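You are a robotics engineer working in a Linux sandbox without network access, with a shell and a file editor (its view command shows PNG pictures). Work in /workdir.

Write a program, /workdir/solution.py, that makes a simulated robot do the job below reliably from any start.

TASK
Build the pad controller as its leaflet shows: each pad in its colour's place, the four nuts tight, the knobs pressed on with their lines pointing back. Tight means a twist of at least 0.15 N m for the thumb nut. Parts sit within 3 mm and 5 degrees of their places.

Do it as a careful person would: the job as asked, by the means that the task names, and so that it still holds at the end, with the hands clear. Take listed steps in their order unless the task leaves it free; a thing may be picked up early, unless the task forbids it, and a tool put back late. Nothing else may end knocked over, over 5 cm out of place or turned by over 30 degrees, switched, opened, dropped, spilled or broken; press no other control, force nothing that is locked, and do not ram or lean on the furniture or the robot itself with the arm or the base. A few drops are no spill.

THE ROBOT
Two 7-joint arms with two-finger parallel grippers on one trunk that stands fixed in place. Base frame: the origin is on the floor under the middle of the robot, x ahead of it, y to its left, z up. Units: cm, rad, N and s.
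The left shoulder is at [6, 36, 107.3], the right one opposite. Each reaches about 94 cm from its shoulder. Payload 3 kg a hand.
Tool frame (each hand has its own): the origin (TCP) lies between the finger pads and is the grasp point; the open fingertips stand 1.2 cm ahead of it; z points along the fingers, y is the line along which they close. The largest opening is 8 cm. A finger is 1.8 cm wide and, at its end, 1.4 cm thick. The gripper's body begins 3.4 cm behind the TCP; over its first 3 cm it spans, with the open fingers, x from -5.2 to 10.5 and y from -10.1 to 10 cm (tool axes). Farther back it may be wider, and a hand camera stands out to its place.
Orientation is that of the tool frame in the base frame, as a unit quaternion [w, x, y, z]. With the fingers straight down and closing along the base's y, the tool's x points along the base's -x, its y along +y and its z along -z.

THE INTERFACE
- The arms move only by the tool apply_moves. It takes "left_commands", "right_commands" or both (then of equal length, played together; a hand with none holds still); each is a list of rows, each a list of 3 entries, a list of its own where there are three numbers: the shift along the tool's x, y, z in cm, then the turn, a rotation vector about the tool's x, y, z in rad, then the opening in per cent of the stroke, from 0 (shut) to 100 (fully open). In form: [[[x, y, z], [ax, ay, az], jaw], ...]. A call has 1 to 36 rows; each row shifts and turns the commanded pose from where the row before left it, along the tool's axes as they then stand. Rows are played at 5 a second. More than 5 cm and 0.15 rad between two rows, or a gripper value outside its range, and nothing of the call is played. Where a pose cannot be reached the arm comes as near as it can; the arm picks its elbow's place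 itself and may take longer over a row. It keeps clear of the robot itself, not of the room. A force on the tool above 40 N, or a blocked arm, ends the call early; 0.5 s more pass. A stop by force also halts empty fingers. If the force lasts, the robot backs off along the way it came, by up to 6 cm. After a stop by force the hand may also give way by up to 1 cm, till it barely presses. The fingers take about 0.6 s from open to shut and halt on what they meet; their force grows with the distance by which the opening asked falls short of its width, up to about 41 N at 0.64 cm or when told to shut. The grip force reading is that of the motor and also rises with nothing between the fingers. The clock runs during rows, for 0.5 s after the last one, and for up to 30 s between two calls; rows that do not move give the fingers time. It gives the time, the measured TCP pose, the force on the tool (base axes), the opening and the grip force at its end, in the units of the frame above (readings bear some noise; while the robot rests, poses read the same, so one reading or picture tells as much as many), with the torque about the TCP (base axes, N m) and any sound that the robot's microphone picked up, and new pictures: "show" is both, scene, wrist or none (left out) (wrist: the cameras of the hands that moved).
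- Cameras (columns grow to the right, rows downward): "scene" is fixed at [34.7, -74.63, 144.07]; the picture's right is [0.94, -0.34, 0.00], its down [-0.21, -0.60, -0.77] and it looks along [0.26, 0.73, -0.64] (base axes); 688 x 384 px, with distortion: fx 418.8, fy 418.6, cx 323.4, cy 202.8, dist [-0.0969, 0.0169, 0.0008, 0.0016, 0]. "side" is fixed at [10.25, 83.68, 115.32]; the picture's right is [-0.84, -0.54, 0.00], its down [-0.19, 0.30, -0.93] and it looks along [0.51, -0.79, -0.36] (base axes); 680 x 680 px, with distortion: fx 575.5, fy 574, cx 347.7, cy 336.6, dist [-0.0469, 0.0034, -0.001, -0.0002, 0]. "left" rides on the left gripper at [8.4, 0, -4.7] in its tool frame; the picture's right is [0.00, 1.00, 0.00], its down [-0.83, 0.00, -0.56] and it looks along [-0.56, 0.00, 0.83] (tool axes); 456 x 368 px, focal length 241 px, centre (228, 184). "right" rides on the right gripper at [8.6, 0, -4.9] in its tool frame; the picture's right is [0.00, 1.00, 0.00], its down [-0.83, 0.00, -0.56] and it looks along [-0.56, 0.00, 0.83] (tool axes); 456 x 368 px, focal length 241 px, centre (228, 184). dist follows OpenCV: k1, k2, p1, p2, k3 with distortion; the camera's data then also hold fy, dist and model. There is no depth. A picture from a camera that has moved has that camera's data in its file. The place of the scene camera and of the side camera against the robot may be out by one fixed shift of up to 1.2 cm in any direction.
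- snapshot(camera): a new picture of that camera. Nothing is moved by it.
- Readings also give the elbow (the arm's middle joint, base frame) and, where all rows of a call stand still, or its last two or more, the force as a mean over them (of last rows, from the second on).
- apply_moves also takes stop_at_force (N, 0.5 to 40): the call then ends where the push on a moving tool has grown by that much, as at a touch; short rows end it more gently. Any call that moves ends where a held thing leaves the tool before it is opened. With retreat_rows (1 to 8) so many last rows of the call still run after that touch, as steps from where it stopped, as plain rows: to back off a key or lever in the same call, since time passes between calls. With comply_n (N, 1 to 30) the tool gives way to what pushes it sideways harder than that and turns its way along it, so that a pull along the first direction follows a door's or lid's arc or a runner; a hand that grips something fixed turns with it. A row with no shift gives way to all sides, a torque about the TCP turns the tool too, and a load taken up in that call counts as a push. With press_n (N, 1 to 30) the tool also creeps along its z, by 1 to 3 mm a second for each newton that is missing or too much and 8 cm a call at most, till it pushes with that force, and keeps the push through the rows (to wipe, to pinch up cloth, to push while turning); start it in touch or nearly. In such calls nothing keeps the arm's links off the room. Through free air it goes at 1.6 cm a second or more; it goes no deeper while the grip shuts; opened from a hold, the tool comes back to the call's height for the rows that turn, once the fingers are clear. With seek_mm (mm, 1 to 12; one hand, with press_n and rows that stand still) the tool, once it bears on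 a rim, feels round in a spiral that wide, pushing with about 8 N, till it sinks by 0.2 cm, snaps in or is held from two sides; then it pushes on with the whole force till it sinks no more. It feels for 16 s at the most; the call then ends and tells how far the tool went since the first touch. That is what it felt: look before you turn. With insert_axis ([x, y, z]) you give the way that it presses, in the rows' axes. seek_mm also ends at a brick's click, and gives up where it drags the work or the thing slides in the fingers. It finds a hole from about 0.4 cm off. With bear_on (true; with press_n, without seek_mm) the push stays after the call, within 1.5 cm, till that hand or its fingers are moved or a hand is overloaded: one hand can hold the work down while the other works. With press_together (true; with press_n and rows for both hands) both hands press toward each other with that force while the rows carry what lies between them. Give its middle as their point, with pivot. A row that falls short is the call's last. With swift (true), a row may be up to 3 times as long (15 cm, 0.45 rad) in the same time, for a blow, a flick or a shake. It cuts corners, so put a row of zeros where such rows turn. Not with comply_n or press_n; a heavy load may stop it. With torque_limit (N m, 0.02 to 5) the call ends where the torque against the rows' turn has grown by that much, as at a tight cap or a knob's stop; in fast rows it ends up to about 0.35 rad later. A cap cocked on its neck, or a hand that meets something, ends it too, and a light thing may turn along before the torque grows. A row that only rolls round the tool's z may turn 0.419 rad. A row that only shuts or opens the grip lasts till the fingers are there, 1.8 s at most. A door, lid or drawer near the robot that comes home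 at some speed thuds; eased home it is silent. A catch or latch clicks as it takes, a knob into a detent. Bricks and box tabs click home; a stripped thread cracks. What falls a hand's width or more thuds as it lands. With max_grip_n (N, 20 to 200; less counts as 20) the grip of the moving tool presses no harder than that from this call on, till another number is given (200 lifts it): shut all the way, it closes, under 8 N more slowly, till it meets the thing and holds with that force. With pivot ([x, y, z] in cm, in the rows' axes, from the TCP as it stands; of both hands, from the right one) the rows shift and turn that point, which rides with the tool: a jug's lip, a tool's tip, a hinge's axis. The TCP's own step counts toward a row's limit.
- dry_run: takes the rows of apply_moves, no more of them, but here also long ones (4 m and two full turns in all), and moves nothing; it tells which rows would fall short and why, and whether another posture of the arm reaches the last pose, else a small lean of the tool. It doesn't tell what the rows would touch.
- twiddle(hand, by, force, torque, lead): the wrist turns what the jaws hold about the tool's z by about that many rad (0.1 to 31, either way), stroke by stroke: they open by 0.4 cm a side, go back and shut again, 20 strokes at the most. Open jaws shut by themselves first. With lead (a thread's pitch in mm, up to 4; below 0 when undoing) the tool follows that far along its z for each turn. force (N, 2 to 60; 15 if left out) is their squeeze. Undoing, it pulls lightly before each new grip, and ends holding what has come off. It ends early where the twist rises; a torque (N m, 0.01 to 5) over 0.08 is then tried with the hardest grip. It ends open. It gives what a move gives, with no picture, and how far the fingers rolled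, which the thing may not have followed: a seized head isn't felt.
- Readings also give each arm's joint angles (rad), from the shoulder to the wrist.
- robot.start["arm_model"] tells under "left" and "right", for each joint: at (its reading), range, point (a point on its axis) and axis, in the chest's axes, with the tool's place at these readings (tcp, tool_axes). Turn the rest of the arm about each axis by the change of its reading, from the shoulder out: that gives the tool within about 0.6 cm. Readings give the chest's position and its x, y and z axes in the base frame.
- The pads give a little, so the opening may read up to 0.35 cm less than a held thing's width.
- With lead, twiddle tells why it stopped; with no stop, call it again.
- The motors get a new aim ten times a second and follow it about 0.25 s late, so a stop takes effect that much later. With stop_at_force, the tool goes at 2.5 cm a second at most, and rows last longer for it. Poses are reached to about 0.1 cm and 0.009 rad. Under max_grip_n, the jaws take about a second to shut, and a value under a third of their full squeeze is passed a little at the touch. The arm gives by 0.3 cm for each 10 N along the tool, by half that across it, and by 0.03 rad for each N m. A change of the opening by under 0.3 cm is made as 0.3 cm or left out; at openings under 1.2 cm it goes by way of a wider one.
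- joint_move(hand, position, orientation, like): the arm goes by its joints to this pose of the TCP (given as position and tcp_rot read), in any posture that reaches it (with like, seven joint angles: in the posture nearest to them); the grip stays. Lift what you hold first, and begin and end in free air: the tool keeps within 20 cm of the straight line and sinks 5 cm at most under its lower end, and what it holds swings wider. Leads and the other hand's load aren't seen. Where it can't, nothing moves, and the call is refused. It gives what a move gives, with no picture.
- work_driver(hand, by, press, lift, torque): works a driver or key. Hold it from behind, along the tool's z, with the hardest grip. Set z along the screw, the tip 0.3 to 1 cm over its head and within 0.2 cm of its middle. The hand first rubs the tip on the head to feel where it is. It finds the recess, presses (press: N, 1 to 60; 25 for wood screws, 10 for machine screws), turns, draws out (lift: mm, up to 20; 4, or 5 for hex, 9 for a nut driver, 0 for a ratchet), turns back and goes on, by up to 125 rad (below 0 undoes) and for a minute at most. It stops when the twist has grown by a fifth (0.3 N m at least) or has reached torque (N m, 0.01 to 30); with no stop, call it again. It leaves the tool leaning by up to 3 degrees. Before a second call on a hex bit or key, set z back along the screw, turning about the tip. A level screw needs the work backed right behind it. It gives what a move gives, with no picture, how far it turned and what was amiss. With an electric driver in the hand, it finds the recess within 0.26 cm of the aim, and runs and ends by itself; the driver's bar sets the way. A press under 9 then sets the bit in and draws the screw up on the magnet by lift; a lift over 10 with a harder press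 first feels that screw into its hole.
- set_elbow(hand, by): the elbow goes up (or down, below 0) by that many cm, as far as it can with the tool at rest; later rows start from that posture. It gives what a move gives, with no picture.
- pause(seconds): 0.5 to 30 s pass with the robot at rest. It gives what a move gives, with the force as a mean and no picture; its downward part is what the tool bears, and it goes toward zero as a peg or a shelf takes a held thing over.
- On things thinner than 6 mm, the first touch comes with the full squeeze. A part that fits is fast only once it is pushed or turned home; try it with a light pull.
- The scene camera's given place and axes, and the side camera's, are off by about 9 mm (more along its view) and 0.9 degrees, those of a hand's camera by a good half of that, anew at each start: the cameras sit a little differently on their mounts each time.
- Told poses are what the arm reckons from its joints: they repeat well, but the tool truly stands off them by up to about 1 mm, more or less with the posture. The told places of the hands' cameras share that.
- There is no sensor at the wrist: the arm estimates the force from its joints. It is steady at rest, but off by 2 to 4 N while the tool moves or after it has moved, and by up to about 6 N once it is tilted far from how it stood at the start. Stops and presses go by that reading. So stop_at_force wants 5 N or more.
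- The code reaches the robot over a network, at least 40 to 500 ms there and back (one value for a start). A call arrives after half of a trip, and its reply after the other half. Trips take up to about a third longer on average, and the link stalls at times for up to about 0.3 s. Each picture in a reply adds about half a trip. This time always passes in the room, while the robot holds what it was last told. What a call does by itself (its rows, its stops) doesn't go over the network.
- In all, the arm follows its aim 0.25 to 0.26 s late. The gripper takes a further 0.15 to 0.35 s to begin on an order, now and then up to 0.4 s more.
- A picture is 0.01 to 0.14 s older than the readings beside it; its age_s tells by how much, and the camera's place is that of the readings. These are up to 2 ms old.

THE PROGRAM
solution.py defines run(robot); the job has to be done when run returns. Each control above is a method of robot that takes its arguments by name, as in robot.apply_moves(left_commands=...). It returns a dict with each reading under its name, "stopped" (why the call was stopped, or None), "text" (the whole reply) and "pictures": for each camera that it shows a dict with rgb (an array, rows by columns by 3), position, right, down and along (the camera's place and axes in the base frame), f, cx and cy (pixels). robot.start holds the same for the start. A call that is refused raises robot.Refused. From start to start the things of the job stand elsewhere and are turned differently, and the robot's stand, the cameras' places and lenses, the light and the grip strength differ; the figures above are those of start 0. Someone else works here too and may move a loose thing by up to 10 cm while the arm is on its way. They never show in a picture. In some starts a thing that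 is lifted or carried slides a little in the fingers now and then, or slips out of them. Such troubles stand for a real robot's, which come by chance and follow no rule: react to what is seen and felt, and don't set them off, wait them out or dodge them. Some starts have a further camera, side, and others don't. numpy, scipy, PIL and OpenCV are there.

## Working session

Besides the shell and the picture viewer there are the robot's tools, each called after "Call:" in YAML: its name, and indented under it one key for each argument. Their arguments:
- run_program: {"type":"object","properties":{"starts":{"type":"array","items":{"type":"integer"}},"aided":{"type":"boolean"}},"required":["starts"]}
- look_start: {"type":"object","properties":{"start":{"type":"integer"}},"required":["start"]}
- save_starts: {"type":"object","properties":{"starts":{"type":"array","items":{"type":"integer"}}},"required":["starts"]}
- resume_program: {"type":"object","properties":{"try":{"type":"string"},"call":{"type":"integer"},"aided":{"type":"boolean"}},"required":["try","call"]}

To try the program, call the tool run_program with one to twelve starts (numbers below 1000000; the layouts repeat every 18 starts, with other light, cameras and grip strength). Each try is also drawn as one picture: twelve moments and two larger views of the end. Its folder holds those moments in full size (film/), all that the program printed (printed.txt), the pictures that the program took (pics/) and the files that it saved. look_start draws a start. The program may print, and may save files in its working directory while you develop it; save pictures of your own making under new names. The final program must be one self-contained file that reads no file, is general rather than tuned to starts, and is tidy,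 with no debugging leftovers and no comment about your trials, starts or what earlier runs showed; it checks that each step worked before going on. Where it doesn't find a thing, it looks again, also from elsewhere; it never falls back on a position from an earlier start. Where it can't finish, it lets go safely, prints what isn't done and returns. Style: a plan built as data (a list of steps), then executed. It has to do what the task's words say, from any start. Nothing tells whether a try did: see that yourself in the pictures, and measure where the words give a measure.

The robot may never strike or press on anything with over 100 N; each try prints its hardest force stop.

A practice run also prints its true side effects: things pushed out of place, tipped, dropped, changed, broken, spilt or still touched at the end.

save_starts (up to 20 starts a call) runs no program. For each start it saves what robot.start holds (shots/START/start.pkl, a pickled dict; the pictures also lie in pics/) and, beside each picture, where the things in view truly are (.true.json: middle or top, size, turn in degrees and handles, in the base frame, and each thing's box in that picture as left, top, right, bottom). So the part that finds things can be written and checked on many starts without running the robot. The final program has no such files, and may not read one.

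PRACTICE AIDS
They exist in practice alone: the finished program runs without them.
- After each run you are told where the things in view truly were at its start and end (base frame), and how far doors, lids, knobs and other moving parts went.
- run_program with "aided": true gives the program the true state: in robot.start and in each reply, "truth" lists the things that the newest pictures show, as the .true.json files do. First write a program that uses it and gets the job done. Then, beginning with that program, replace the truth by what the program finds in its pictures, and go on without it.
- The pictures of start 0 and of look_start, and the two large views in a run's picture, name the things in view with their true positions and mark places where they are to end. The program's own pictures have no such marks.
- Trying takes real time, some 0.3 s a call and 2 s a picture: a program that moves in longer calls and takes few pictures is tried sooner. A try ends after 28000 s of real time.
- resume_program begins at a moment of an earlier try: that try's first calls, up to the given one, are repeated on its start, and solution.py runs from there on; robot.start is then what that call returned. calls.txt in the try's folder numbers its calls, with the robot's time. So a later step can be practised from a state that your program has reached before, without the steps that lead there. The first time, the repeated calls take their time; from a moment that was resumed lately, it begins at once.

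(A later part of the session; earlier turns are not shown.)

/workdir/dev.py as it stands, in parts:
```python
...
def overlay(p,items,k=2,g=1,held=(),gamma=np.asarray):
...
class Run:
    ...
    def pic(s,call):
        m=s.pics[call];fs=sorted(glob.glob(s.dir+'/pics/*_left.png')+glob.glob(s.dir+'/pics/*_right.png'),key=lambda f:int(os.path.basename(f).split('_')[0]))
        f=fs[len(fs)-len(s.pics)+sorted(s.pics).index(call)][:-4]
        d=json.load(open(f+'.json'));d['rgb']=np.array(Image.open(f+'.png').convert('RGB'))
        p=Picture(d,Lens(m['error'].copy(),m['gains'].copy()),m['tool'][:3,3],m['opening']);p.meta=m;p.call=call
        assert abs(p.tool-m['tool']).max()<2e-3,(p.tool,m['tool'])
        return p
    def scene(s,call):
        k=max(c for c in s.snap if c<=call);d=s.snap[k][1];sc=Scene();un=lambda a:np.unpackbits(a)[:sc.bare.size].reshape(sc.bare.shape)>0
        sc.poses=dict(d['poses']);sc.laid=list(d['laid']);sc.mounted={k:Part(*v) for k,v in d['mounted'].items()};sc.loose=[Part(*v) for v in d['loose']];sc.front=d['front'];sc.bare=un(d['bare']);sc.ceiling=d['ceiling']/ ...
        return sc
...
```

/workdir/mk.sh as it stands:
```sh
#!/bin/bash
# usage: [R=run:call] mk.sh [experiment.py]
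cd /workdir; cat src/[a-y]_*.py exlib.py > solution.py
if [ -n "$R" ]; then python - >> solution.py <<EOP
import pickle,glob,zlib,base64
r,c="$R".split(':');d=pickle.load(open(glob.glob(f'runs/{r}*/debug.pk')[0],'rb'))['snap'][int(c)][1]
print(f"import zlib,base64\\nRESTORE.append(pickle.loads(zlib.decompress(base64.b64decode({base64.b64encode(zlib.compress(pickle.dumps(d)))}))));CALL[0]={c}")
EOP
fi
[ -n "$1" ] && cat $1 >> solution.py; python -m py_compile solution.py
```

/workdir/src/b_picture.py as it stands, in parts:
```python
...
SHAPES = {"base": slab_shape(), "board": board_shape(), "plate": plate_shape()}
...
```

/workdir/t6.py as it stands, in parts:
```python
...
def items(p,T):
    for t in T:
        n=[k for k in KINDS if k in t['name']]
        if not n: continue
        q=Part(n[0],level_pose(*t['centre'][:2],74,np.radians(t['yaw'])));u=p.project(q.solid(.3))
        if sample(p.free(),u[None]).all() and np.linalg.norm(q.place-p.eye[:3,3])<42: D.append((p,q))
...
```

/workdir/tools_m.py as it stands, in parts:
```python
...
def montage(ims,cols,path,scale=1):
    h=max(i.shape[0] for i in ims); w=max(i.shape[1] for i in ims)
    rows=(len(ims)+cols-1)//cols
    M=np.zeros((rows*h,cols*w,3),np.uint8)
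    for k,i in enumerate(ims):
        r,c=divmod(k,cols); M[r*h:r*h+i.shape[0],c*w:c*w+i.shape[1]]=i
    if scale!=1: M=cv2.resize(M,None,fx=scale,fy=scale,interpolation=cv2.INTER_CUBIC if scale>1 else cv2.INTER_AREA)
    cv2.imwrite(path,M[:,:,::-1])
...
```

Call:
resume_program:
  try: "runs/022_start10"
  call: 129
  aided: true

```text
start 10: the program ran to its end; ended at 864 s after 242 calls; force stops 0; side effects: none; picture: runs/024_start10/film.png
truly, at the start (base frame, cm): pad circuit board middle [64.5, 27.1, 77.3], turned -2.0 degrees; face plate middle [66.6, -24.1, 76.1], turned 174.0 degrees; yellow drum pad middle [53.4, 7.6, 74.7], turned 119.0 degrees; purple drum pad middle [47.7, 17.5, 74.7], turned 151.0 degrees; purple drum pad middle [47.2, -10.4, 74.7], turned -94.0 degrees; blue drum pad middle [54.9, 1.8, 74.7], turned -94.0 degrees; red drum pad middle [45.7, -3.2, 74.7], turned 92.0 degrees; yellow drum pad middle [44.8, -19.0, 74.7], turned -122.0 degrees; red drum pad middle [56.1, -45.7, 74.7], turned -28.0 degrees; blue drum pad middle [46.6, 32.5, 74.7], turned -144.0 degrees; thumb nut middle [49.7, -47.5, 74.7], turned 13.0 degrees; thumb nut middle [46.4, -33.8, 74.7], turned 121.0 degrees; thumb nut middle [84.6, -26.4, 74.7], turned -3.0 degrees; thumb nut middle [77.1, -45.8, 74.7], turned -66.0 degrees; black knob middle [47.3, 41.5, 74.9], turned -148.0 degrees; black knob middle [65.8, 41.6, 74.9], turned -83.0 degrees
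truly, at the end (base frame, cm): pad circuit board middle [66.0, 2.9, 76.9], turned -90.0 degrees; face plate middle [66.6, -24.1, 76.1], turned 174.0 degrees; yellow drum pad middle [53.4, 7.6, 74.7], turned 119.0 degrees; purple drum pad middle [47.7, 17.5, 74.7], turned 151.0 degrees; purple drum pad middle [47.2, -10.4, 74.7], turned -94.0 degrees; blue drum pad middle [48.6, 3.3, 74.7], turned -90.0 degrees; red drum pad middle [52.6, -5.7, 74.7], turned 90.0 degrees; yellow drum pad middle [44.8, -19.0, 74.7], turned -122.0 degrees; red drum pad middle [56.1, -45.7, 74.7], turned -28.0 degrees; blue drum pad middle [46.5, 32.4, 74.7], turned -144.0 degrees; thumb nut middle [46.5, -34.3, 74.7], turned 30.0 degrees; thumb nut middle [48.8, -25.5, 74.7], turned 172.0 degrees; thumb nut middle [84.6, -26.4, 74.7], turned -3.0 degrees; thumb nut middle [77.1, -45.8, 74.7], turned -66.0 degrees; black knob middle [47.6, 36.6, 75.0], turned 151.0 degrees; black knob middle [55.7, 37.5, 74.9], turned 169.0 degrees
topple: 
topple: the knob has slipped out of the fingers
calls 371 pics 57 sim 863.3 real 347 cpu 19
```

```bash
cd /workdir; grep -E 'anyway|!!|STOP|> pick|Error' runs/024_start10/log.txt | cut -c1-150
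```

```text
 132 > pick right nut[46.463 -33.688 75.500 y-3.126 t0.000 -0.000]?1
 155   anyway nut [45.740 -27.524 74.997 y2.914 t0.096 -0.994] tilt 1.62 share 0.61 129 true [ 45.8 -28.3  75. ] -173.0
 155 > pick right nut[45.885 -29.016 74.928 y-0.228 t-0.096 0.994]?1
 178   anyway nut [48.761 -25.468 75.408 y0.786 t-0.014 0.015] tilt 3.12 share 0.92 224 true [ 48.8 -25.5  74.7] 172.0
 181 > pick left knob[47.319 41.628 75.800 y0.418 t-0.000 0.000]?1
 188   STOP apply_moves stopped in row 18 (left hand): the held thing left the tool; the commanded pose is now the measured one None
 188 !! the knob has slipped out of the fingers
 199   anyway knob [47.959 37.410 74.984 y1.697 t-0.471 -0.880] tilt 1.51 share 0.86 166 true [47.6 36.6 75. ] 151.0
 202 > pick right nut[49.691 -47.496 75.500 y3.130 t-0.000 -0.000]?1
 225   anyway nut [47.563 -40.343 75.024 y1.166 t-0.295 0.954] tilt 1.62 share 0.68 143 true [ 47.3 -39.7  75. ] -163.0
 225 > pick right nut[47.121 -38.913 74.945 y-1.976 t0.295 -0.954]?1
 249   anyway nut [46.497 -34.304 75.433 y2.355 t-0.038 0.040] tilt 3.09 share 0.93 226 true [ 46.5 -34.3  74.7] 30.0
 252 > pick left knob[65.949 41.608 75.800 y1.657 t-0.000 -0.000]?1
 275   anyway knob [63.331 36.810 74.908 y-0.773 t-0.716 0.695] tilt 1.51 share 0.84 161 true [62.7 37.4 75. ] -44.0
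 275 > pick left knob[62.042 38.061 75.016 y2.369 t0.716 -0.695]?1
 300   anyway knob [55.664 37.501 75.868 y-0.072 t-0.019 -0.008] tilt 3.12 share 0.87 143 true [55.7 37.5 74.9] 169.0
 302 > pick left red[45.637 -3.077 75.500 y-3.108 t0.000 -0.000]?1
 325   anyway red [52.940 -4.708 74.024 y-0.005 t-0.004 -0.006] tilt 0.01 share 0.92 244 true [53.  -4.8 74.7] 90.0
 325 > pick left red[52.940 -4.708 75.500 y3.137 t-0.000 -0.000]?1
 348   anyway red [46.241 -2.734 73.992 y0.788 t0.011 -0.005] tilt 0.01 share 0.94 250 true [46.3 -2.8 74.7] 45.0
 348 > pick left red[46.241 -2.734 75.500 y-2.354 t0.000 -0.000]?1
 371   anyway red [52.528 -5.647 74.012 y-3.135 t0.011 0.018] tilt 0.02 share 0.91 243 true [52.6 -5.7 74.7] 90.0
```

```bash
cd /workdir; R=024_start10:188 ./mk.sh; grep -c . runs/024_start10/calls.txt; sed -n '187,189p' runs/024_start10/calls.txt; awk '$1>=186 && $1<=189' runs/024_start10/log.txt | cut -c1-100
```

```text
371
187 417.8 s apply_moves
188 422.2 s apply_moves
189 424.0 s apply_moves
 186     mv l set_jaw [47.69 41.66 75.73] e [ 0.09  0.02 -0.01] [-0.    -0.     0.002] F [ 0.4  0.2 
 187     mv l pick [47.62 41.63 76.73] e [ 0.02 -0.01 -0.01] [-0.    -0.     0.002] F [ 0.7  0.9 -1.
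 187 > set_aside left left
 188   STOP apply_moves stopped in row 18 (left hand): the held thing left the tool; the commanded p
 188     mv l travel [50.59 38.7  79.25] e [-0.97  1.02  1.52] [0.284 0.146 0.644] F [ 1.2 -0.7  0. 
 188 !! the knob has slipped out of the fingers
 189     mv l recover [50.63 38.69 82.02] e [ 0.04 -0.01  0.02] [0.    0.    0.001] F [-1.1 -1.4 -0.
 189 > retrieve left knob [50.259 38.55  78.416]
```

Call:
resume_program:
  try: "runs/024_start10"
  call: 188
  aided: true

```text
start 10: the program ran to its end; ended at 2053 s after 560 calls; force stops 0; side effects: pad nut2 is still touched; picture: runs/025_start10/film.png
truly, at the start (base frame, cm): pad circuit board middle [64.5, 27.1, 77.3], turned -2.0 degrees; face plate middle [66.6, -24.1, 76.1], turned 174.0 degrees; yellow drum pad middle [53.4, 7.6, 74.7], turned 119.0 degrees; purple drum pad middle [47.7, 17.5, 74.7], turned 151.0 degrees; purple drum pad middle [47.2, -10.4, 74.7], turned -94.0 degrees; blue drum pad middle [54.9, 1.8, 74.7], turned -94.0 degrees; red drum pad middle [45.7, -3.2, 74.7], turned 92.0 degrees; yellow drum pad middle [44.8, -19.0, 74.7], turned -122.0 degrees; red drum pad middle [56.1, -45.7, 74.7], turned -28.0 degrees; blue drum pad middle [46.6, 32.5, 74.7], turned -144.0 degrees; thumb nut middle [49.7, -47.5, 74.7], turned 13.0 degrees; thumb nut middle [46.4, -33.8, 74.7], turned 121.0 degrees; thumb nut middle [84.6, -26.4, 74.7], turned -3.0 degrees; thumb nut middle [77.1, -45.8, 74.7], turned -66.0 degrees; black knob middle [47.3, 41.5, 74.9], turned -148.0 degrees; black knob middle [65.8, 41.6, 74.9], turned -83.0 degrees
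truly, at the end (base frame, cm): pad circuit board middle [65.9, 3.0, 76.9], turned -90.0 degrees; face plate middle [65.9, 3.0, 76.6], turned -89.0 degrees; yellow drum pad middle [65.9, 9.6, 76.5], turned -180.0 degrees; purple drum pad middle [65.9, 5.3, 76.5], turned -180.0 degrees; purple drum pad middle [66.0, 0.9, 76.5], turned -90.0 degrees; blue drum pad middle [66.0, -3.6, 76.5], turned -90.0 degrees; red drum pad middle [61.5, 9.6, 76.5], turned -180.0 degrees; yellow drum pad middle [61.5, 5.2, 76.5], turned -180.0 degrees; red drum pad middle [61.6, 0.8, 76.5], turned -90.0 degrees; blue drum pad middle [61.6, -3.6, 76.5], turned -180.0 degrees; thumb nut middle [61.0, -8.1, 77.5], turned 2.0 degrees; thumb nut middle [34.8, -52.9, 104.2], turned 179.0 degrees; thumb nut middle [71.0, -8.0, 77.5], turned -160.0 degrees; thumb nut middle [70.8, 14.2, 77.5], turned -61.0 degrees; black knob middle [50.9, 37.9, 74.9], turned 37.0 degrees; black knob middle [65.8, 41.6, 74.9], turned -83.0 degrees
find the parts: 
seat pad 1: the left hand didn't get where it was sent
tighten nut 3: the nut has slipped out of the fingers
tighten nut 3: the plate isn't where it was
tighten nut 3: the nut doesn't go into its place
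tighten nut 3: the plate isn't where it was
tighten nut 3: the plate isn't where it was
tighten nut 3: the plate isn't where it was
Not done: tighten nut 3; press on knob 1; press on knob 2; press on knob 3
calls 748 pics 102 sim 2053.0 real 1632 cpu 26
```

```bash
cd /workdir; grep -E 'anyway|!!|STOP|==|wiggle|twiddle|Error|sits' runs/025_start10/log.txt | cut -c1-190 | sed 's/; the commanded.*//' | head -70
```

```text
 189 !! in recover the left hand didn't get where it was sent
 199 == seat pad 1 441.4
 221 == seat pad 2 478.5
 243 == seat pad 3 517.5
 263 > wiggle [65.959 0.863 77.289 y-1.572 t-0.000 -0.000] 0.12 0.03
 264     mv l wiggle [66.01  0.85 77.34] e [ 0.05 -0.01  0.09] [ 0.     0.003 -0.001] F [-0.3  0.6  3.7] w 2.84
 269 == seat pad 4 567.0
 293 == seat pad 5 608.0
 315 == seat pad 7 647.6
 353 == seat pad 8 724.0
 379 == seat pad 6 775.6
 403 == lay the face plate over the pads 818.5
 438 == tighten nut 1 890.9
 477   twiddle fingers rolled: 19.897; strokes: 7 [71.03, 14.14, 78.56] -3.382 [0.17, 0.05, 0.15]
 478   twiddle fingers rolled: 15.708; strokes: 6 [70.97, 14.14, 78.47] -3.384 [0.09, 0.21, 0.04]
 479   STOP twiddle the twist at the wrist rose to the torque asked for None
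 479   twiddle fingers rolled: 1.937; strokes: 4; stopped: the twist at the wrist rose to the torque asked for [70.99, 14.07, 78.42] -1.552 [0.07, 0.12, 0.02]
 483   part sits nut [70.983 14.063 76.663 y-0.061 t0.000 0.000] d [-0.159 -0.053  0.   ] -0.054 share 1.00 61 true [71.  14.1 77.5] -62.0
 483 == tighten nut 4 1139.3
 504   twiddle fingers rolled: 16.232; strokes: 6 [61.11, -8.12, 78.61] 1.098 [-0.04, -0.27, 0.12]
 505   twiddle fingers rolled: 16.93; strokes: 6 [61.02, -8.08, 78.31] 2.042 [-0.03, -0.15, 0.29]
 506   STOP twiddle the twist at the wrist rose to the torque asked for None
 506   twiddle fingers rolled: 8.639; strokes: 8; stopped: the twist at the wrist rose to the torque asked for [61.0, -8.07, 78.27] -2.218 [-0.04, -0.09, 0.03]
 510   part sits nut [60.951 -8.072 76.700 y0.015 t0.000 0.000] d [-0.07  -0.015  0.   ] 0.017 share 0.98 60 true [61.  -8.1 77.5] 1.0
 510 == tighten nut 2 1382.6
 541 > wiggle [70.885 -7.784 78.254 y0.958 t0.000 0.000] 0.12 0.03
 542     mv r wiggle [70.95 -7.8  79.53] e [ 0.06 -0.02  0.23] [ 0.001 -0.002  0.   ] F [-1.2 -0.9  5.3] w 1.88
 544 > wiggle [70.885 -7.784 78.257 y0.958 t0.000 0.000] 0.2 0.03
 545     mv r wiggle [70.97 -8.02 79.25] e [ 0.08 -0.24 -0.06] [-0.004 -0.002 -0.002] F [ 0.7 -3.6  3.6] w 1.88
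 548   twiddle fingers rolled: 18.326; strokes: 7 [71.0, -8.02, 78.77] 1.925 [0.07, -0.09, 0.22]
 549   twiddle fingers rolled: 15.708; strokes: 6 [70.99, -7.98, 78.48] 1.922 [-0.22, -0.18, 0.13]
 550   STOP twiddle the twist at the wrist rose to the torque asked for None
 550   twiddle fingers rolled: 4.695; strokes: 7; stopped: the twist at the wrist rose to the torque asked for [70.99, -8.0, 78.39] 0.609 [0.07, -0.11, 0.02]
 554   part sits nut [71.068 -8.001 76.616 y-2.109 t0.000 0.000] d [ 0.191 -0.205  0.   ] -0.003 share 0.67 41 true [71.  -8.1 77.5] -160.0
 554 == tighten nut 3 1640.4
 562   anyway nut [49.613 -25.117 75.397 y-0.781 t-0.011 0.017] tilt 3.12 share 0.95 230 true [ 49.6 -25.1  74.7] -169.0
 585   anyway nut [46.857 -20.314 75.017 y2.094 t-0.869 -0.493] tilt 1.62 share 0.74 157 true [ 46.2 -20.7  75. ] -59.0
 609   anyway nut [45.921 -25.969 74.273 y-0.149 t-0.554 0.316] tilt 0.69 share 0.82 202 true [ 45.5 -25.8  74.9] -32.0
 633   STOP apply_moves stopped in row 8 (right hand): the held thing left the tool
 633 !! the nut has slipped out of the fingers
 643   anyway nut [49.501 -10.497 73.971 y-2.402 t-0.020 -0.010] tilt 0.02 share 0.86 193 true [ 49.5 -10.6  74.7] -72.0
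 643 == tighten nut 3 1843.5
 653 !! the plate isn't where it was
 662 == tighten nut 3 1879.5
 679 > wiggle [61.514 14.165 78.122 y-0.009 t-0.000 -0.000] 0.12 0.03
 680     mv r wiggle [61.53 14.12 79.18] e [ 0.02 -0.04 -0.03] [-0.006  0.     0.003] F [-0.2 -0.3  0.6] w 1.86
 682 > wiggle [61.514 14.165 78.124 y-0.009 t-0.000 -0.000] 0.2 0.03
 683     mv r wiggle [61.6  14.16 79.12] e [ 0.09 -0.    0.23] [-0.002  0.     0.001] F [1.2 1.1 4.3] w 1.86
 685 > wiggle [61.514 14.165 78.122 y-0.009 t-0.000 -0.000] 0.3 0.03
 686     mv r wiggle [61.63 14.2  79.12] e [0.12 0.04 0.22] [0.    0.002 0.001] F [ 0.8 -0.5  4.3] w 1.86
 688 !! the nut doesn't go into its place
 698 == tighten nut 3 1956.2
 708 !! the plate isn't where it was
 717 == tighten nut 3 1989.7
 727 !! the plate isn't where it was
 736 == tighten nut 3 2023.2
 746 !! the plate isn't where it was
```

```bash
cd /workdir; L=runs/025_start10/log.txt; awk '$1<=190' $L | cut -c1-150 | head -4; grep -E 'fit bring_over' $L | cut -c1-150 | sed 's/t0.000 0.000//;s/t-0.000 -0.000//'; grep 'inhand nut' $L | cut -c1-80 | head -8; awk '$1>=418 && $1<=438' $L | grep -E 'lower|fit|settle' | cut -c1-140 | tail -12;  cat > t5.py <<'EOF'
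from dev import *
R=Run('025_start10');out=[]
for c,m in R.pics.items():
    if m['tag'].startswith('bring_over') and c>440:
        p=R.pic(c);out.append(overlay(p,[(SHAPES['plate'],R.scene(439).poses['plate'])],1,1.3)[::-1,::-1])
montage(out[:4]+out[4:6],3,'tmp/m1.png',1.05)
EOF
python t5.py
```

```text
 189     mv l recover [51.49 38.55 80.42] e [ 0.9  -0.15 -1.58] [-0.285 -0.148 -0.642] F [-1.1  0.2 -0.3] w 1.9
 189 !! in recover the left hand didn't get where it was sent
 190     mv l recover [51.47 38.53 81.96] e [-0.02 -0.02 -0.04] [-0. -0. -0.] F [-0.2  0.3 -0.3] w 1.9
 190 > set_aside left left
 209   fit bring_over 352 [65.963 2.965 75.733 y-1.580 ] d [ 0.016 -0.017 -0.027] -0.002 share 0.86 61
 231   fit bring_over 352 [65.959 3.002 75.737 y-1.581 ] d [-0.004  0.037 -0.023] -0.001 share 0.81 75
 253   fit bring_over 352 [65.962 3.064 75.744 y-1.572 ] d [ 0.003  0.062 -0.016] 0.009 share 0.68 54
 279   fit bring_over 352 [65.910 3.041 75.761 y-1.571 ] d [-0.052 -0.023  0.001] 0.001 share 0.67 48
 303   fit bring_over 352 [65.979 3.049 75.730 y-1.580 ] d [ 0.069  0.008 -0.03 ] -0.009 share 0.85 51
 343   fit bring_over 352 [65.987 3.060 75.718 y-1.578 ] d [ 0.007  0.011 -0.042] 0.002 share 0.89 74
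 364   fit bring_over 352 [65.996 3.078 75.751 y-1.579 ] d [ 0.009  0.018 -0.009] -0.001 share 0.89 41
 389   fit bring_over 352 [65.935 3.083 75.729 y-1.581 ] d [-0.061  0.005 -0.031] -0.002 share 0.85 35
 467   fit bring_over 324 [66.063 3.052 76.663 y-1.578 ] d [-0.026  0.019 -0.037] -0.001 share 0.92 34
 494   fit bring_over 324 [66.046 3.032 76.700 y-1.573 ] d [-0.016 -0.021 -0.   ] 0.005 share 0.88 30
 537   fit bring_over 324 [66.006 3.361 76.616 y-1.582 ] d [-0.04   0.329 -0.084] -0.009 share 0.93 13
 653   fit bring_over 324 [65.170 3.270 75.927 y-1.568 ] d [-0.836 -0.091 -0.773] 0.014 share 0.77 27
 672   fit bring_over 324 [66.241 2.934 76.486 y-1.598 ] d [ 0.235 -0.427 -0.214] -0.015 share 0.85 17
 708   fit bring_over 324 [66.758 2.879 76.176 y-1.619 ] d [ 0.516 -0.055 -0.524] -0.022 share 0.72 13
 727   fit bring_over 324 [66.700 2.850 76.341 y-1.612 ] d [ 0.459 -0.084 -0.359] -0.014 share 0.61 14
 746   fit bring_over 324 [66.549 2.884 76.387 y-1.604 ] d [ 0.308 -0.05  -0.313] -0.007 share 0.62 15
 467   inhand nut  [ 0.088 -0.     1.589] d [-0.    -0.    -0.003] [-0. -0. -0.]
 494   inhand nut  [-0.014  0.     1.563] d [ 0.     0.    -0.045] [-0.  0.  0.]
 537   inhand nut  [ 0.014 -0.     1.64 ] d [-0.    -0.    -0.027] [ 0. -0.  0.]
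 541   inhand nut  [ 0.014 -0.     1.638] d [-0.    -0.    -0.002] [-0.  0. -0.]
 544   inhand nut  [ 0.014 -0.     1.641] d [0.    0.    0.003] [-0.  0.  0.]
 653   inhand nut  [-0.047 -0.     1.581] d [ 0.    -0.    -0.026] [ 0. -0.  0.]
 672   inhand nut  [-0.028 -0.     1.635] d [-0.    -0.    -0.003] [0. 0. 0.]
 679   inhand nut  [-0.028 -0.     1.637] d [ 0.    -0.     0.002] [ 0.  0. -0.]
 419     mv r lower [ 66.62 -24.01  77.77] e [ 0.03 -0.    0.09] [-0.    -0.    -0.001] F [0.7 0.  1.7] w 2.4
 420     mv r lower [ 66.65 -24.    77.38] e [0.07 0.01 0.05] [-0.    -0.    -0.001] F [1.  0.  1.5] w 2.4
 421     mv r lower [ 66.63 -24.01  77.07] e [0.08 0.01 0.04] [-0.    -0.    -0.001] F [ 0.8 -0.2  1.7] w 2.4
 426   fit check_sheet_in_hand 324 [66.083 2.963 79.394 y-1.576 t-0.001 -0.002] d [ 0.011  0.    -0.036] 0.000 share 1.00 76
 426   fit check_sheet_in_hand 324 [66.083 2.963 79.394 y-1.576 t-0.001 -0.002] d [ 0.01  -0.001  0.364] 0.000 share 1.00 76
 427     mv r settle [66.09  2.98 79.48] e [0.   0.   0.04] [ 0.001 -0.001 -0.002] F [-0.5  0.3  0.2] w 1.16
 428     mv r lower [66.09  2.92 79.21] e [ 0.   -0.06 -0.  ] [-0.002  0.002  0.009] F [-0.8  0.1  0.2] w 1.16
 429     mv r lower [66.06  3.03 78.93] e [-0.03  0.03 -0.03] [0.    0.002 0.007] F [-0.8  0.1  0.4] w 1.16
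 430     mv r lower [66.06  2.99 78.64] e [-0.04  0.01 -0.07] [0.    0.004 0.005] F [-2.2  2.3  0.6] w 1.16
 431     mv r lower [66.09  2.99 78.43] e [-0.02  0.02 -0.03] [0.002 0.002 0.003] F [-2.6  2.6  0.9] w 1.16
 432     mv r lower [66.09  2.99 78.43] e [-0.02  0.02  0.02] [0.002 0.004 0.003] F [-2.4  2.7  0.9] w 1.16
 438   fit lay_sheet 324 [66.089 3.033 76.698 y-1.577 t0.001 -0.001] d [-0.012  0.056 -0.002] -0.003 share 0.90 115
```

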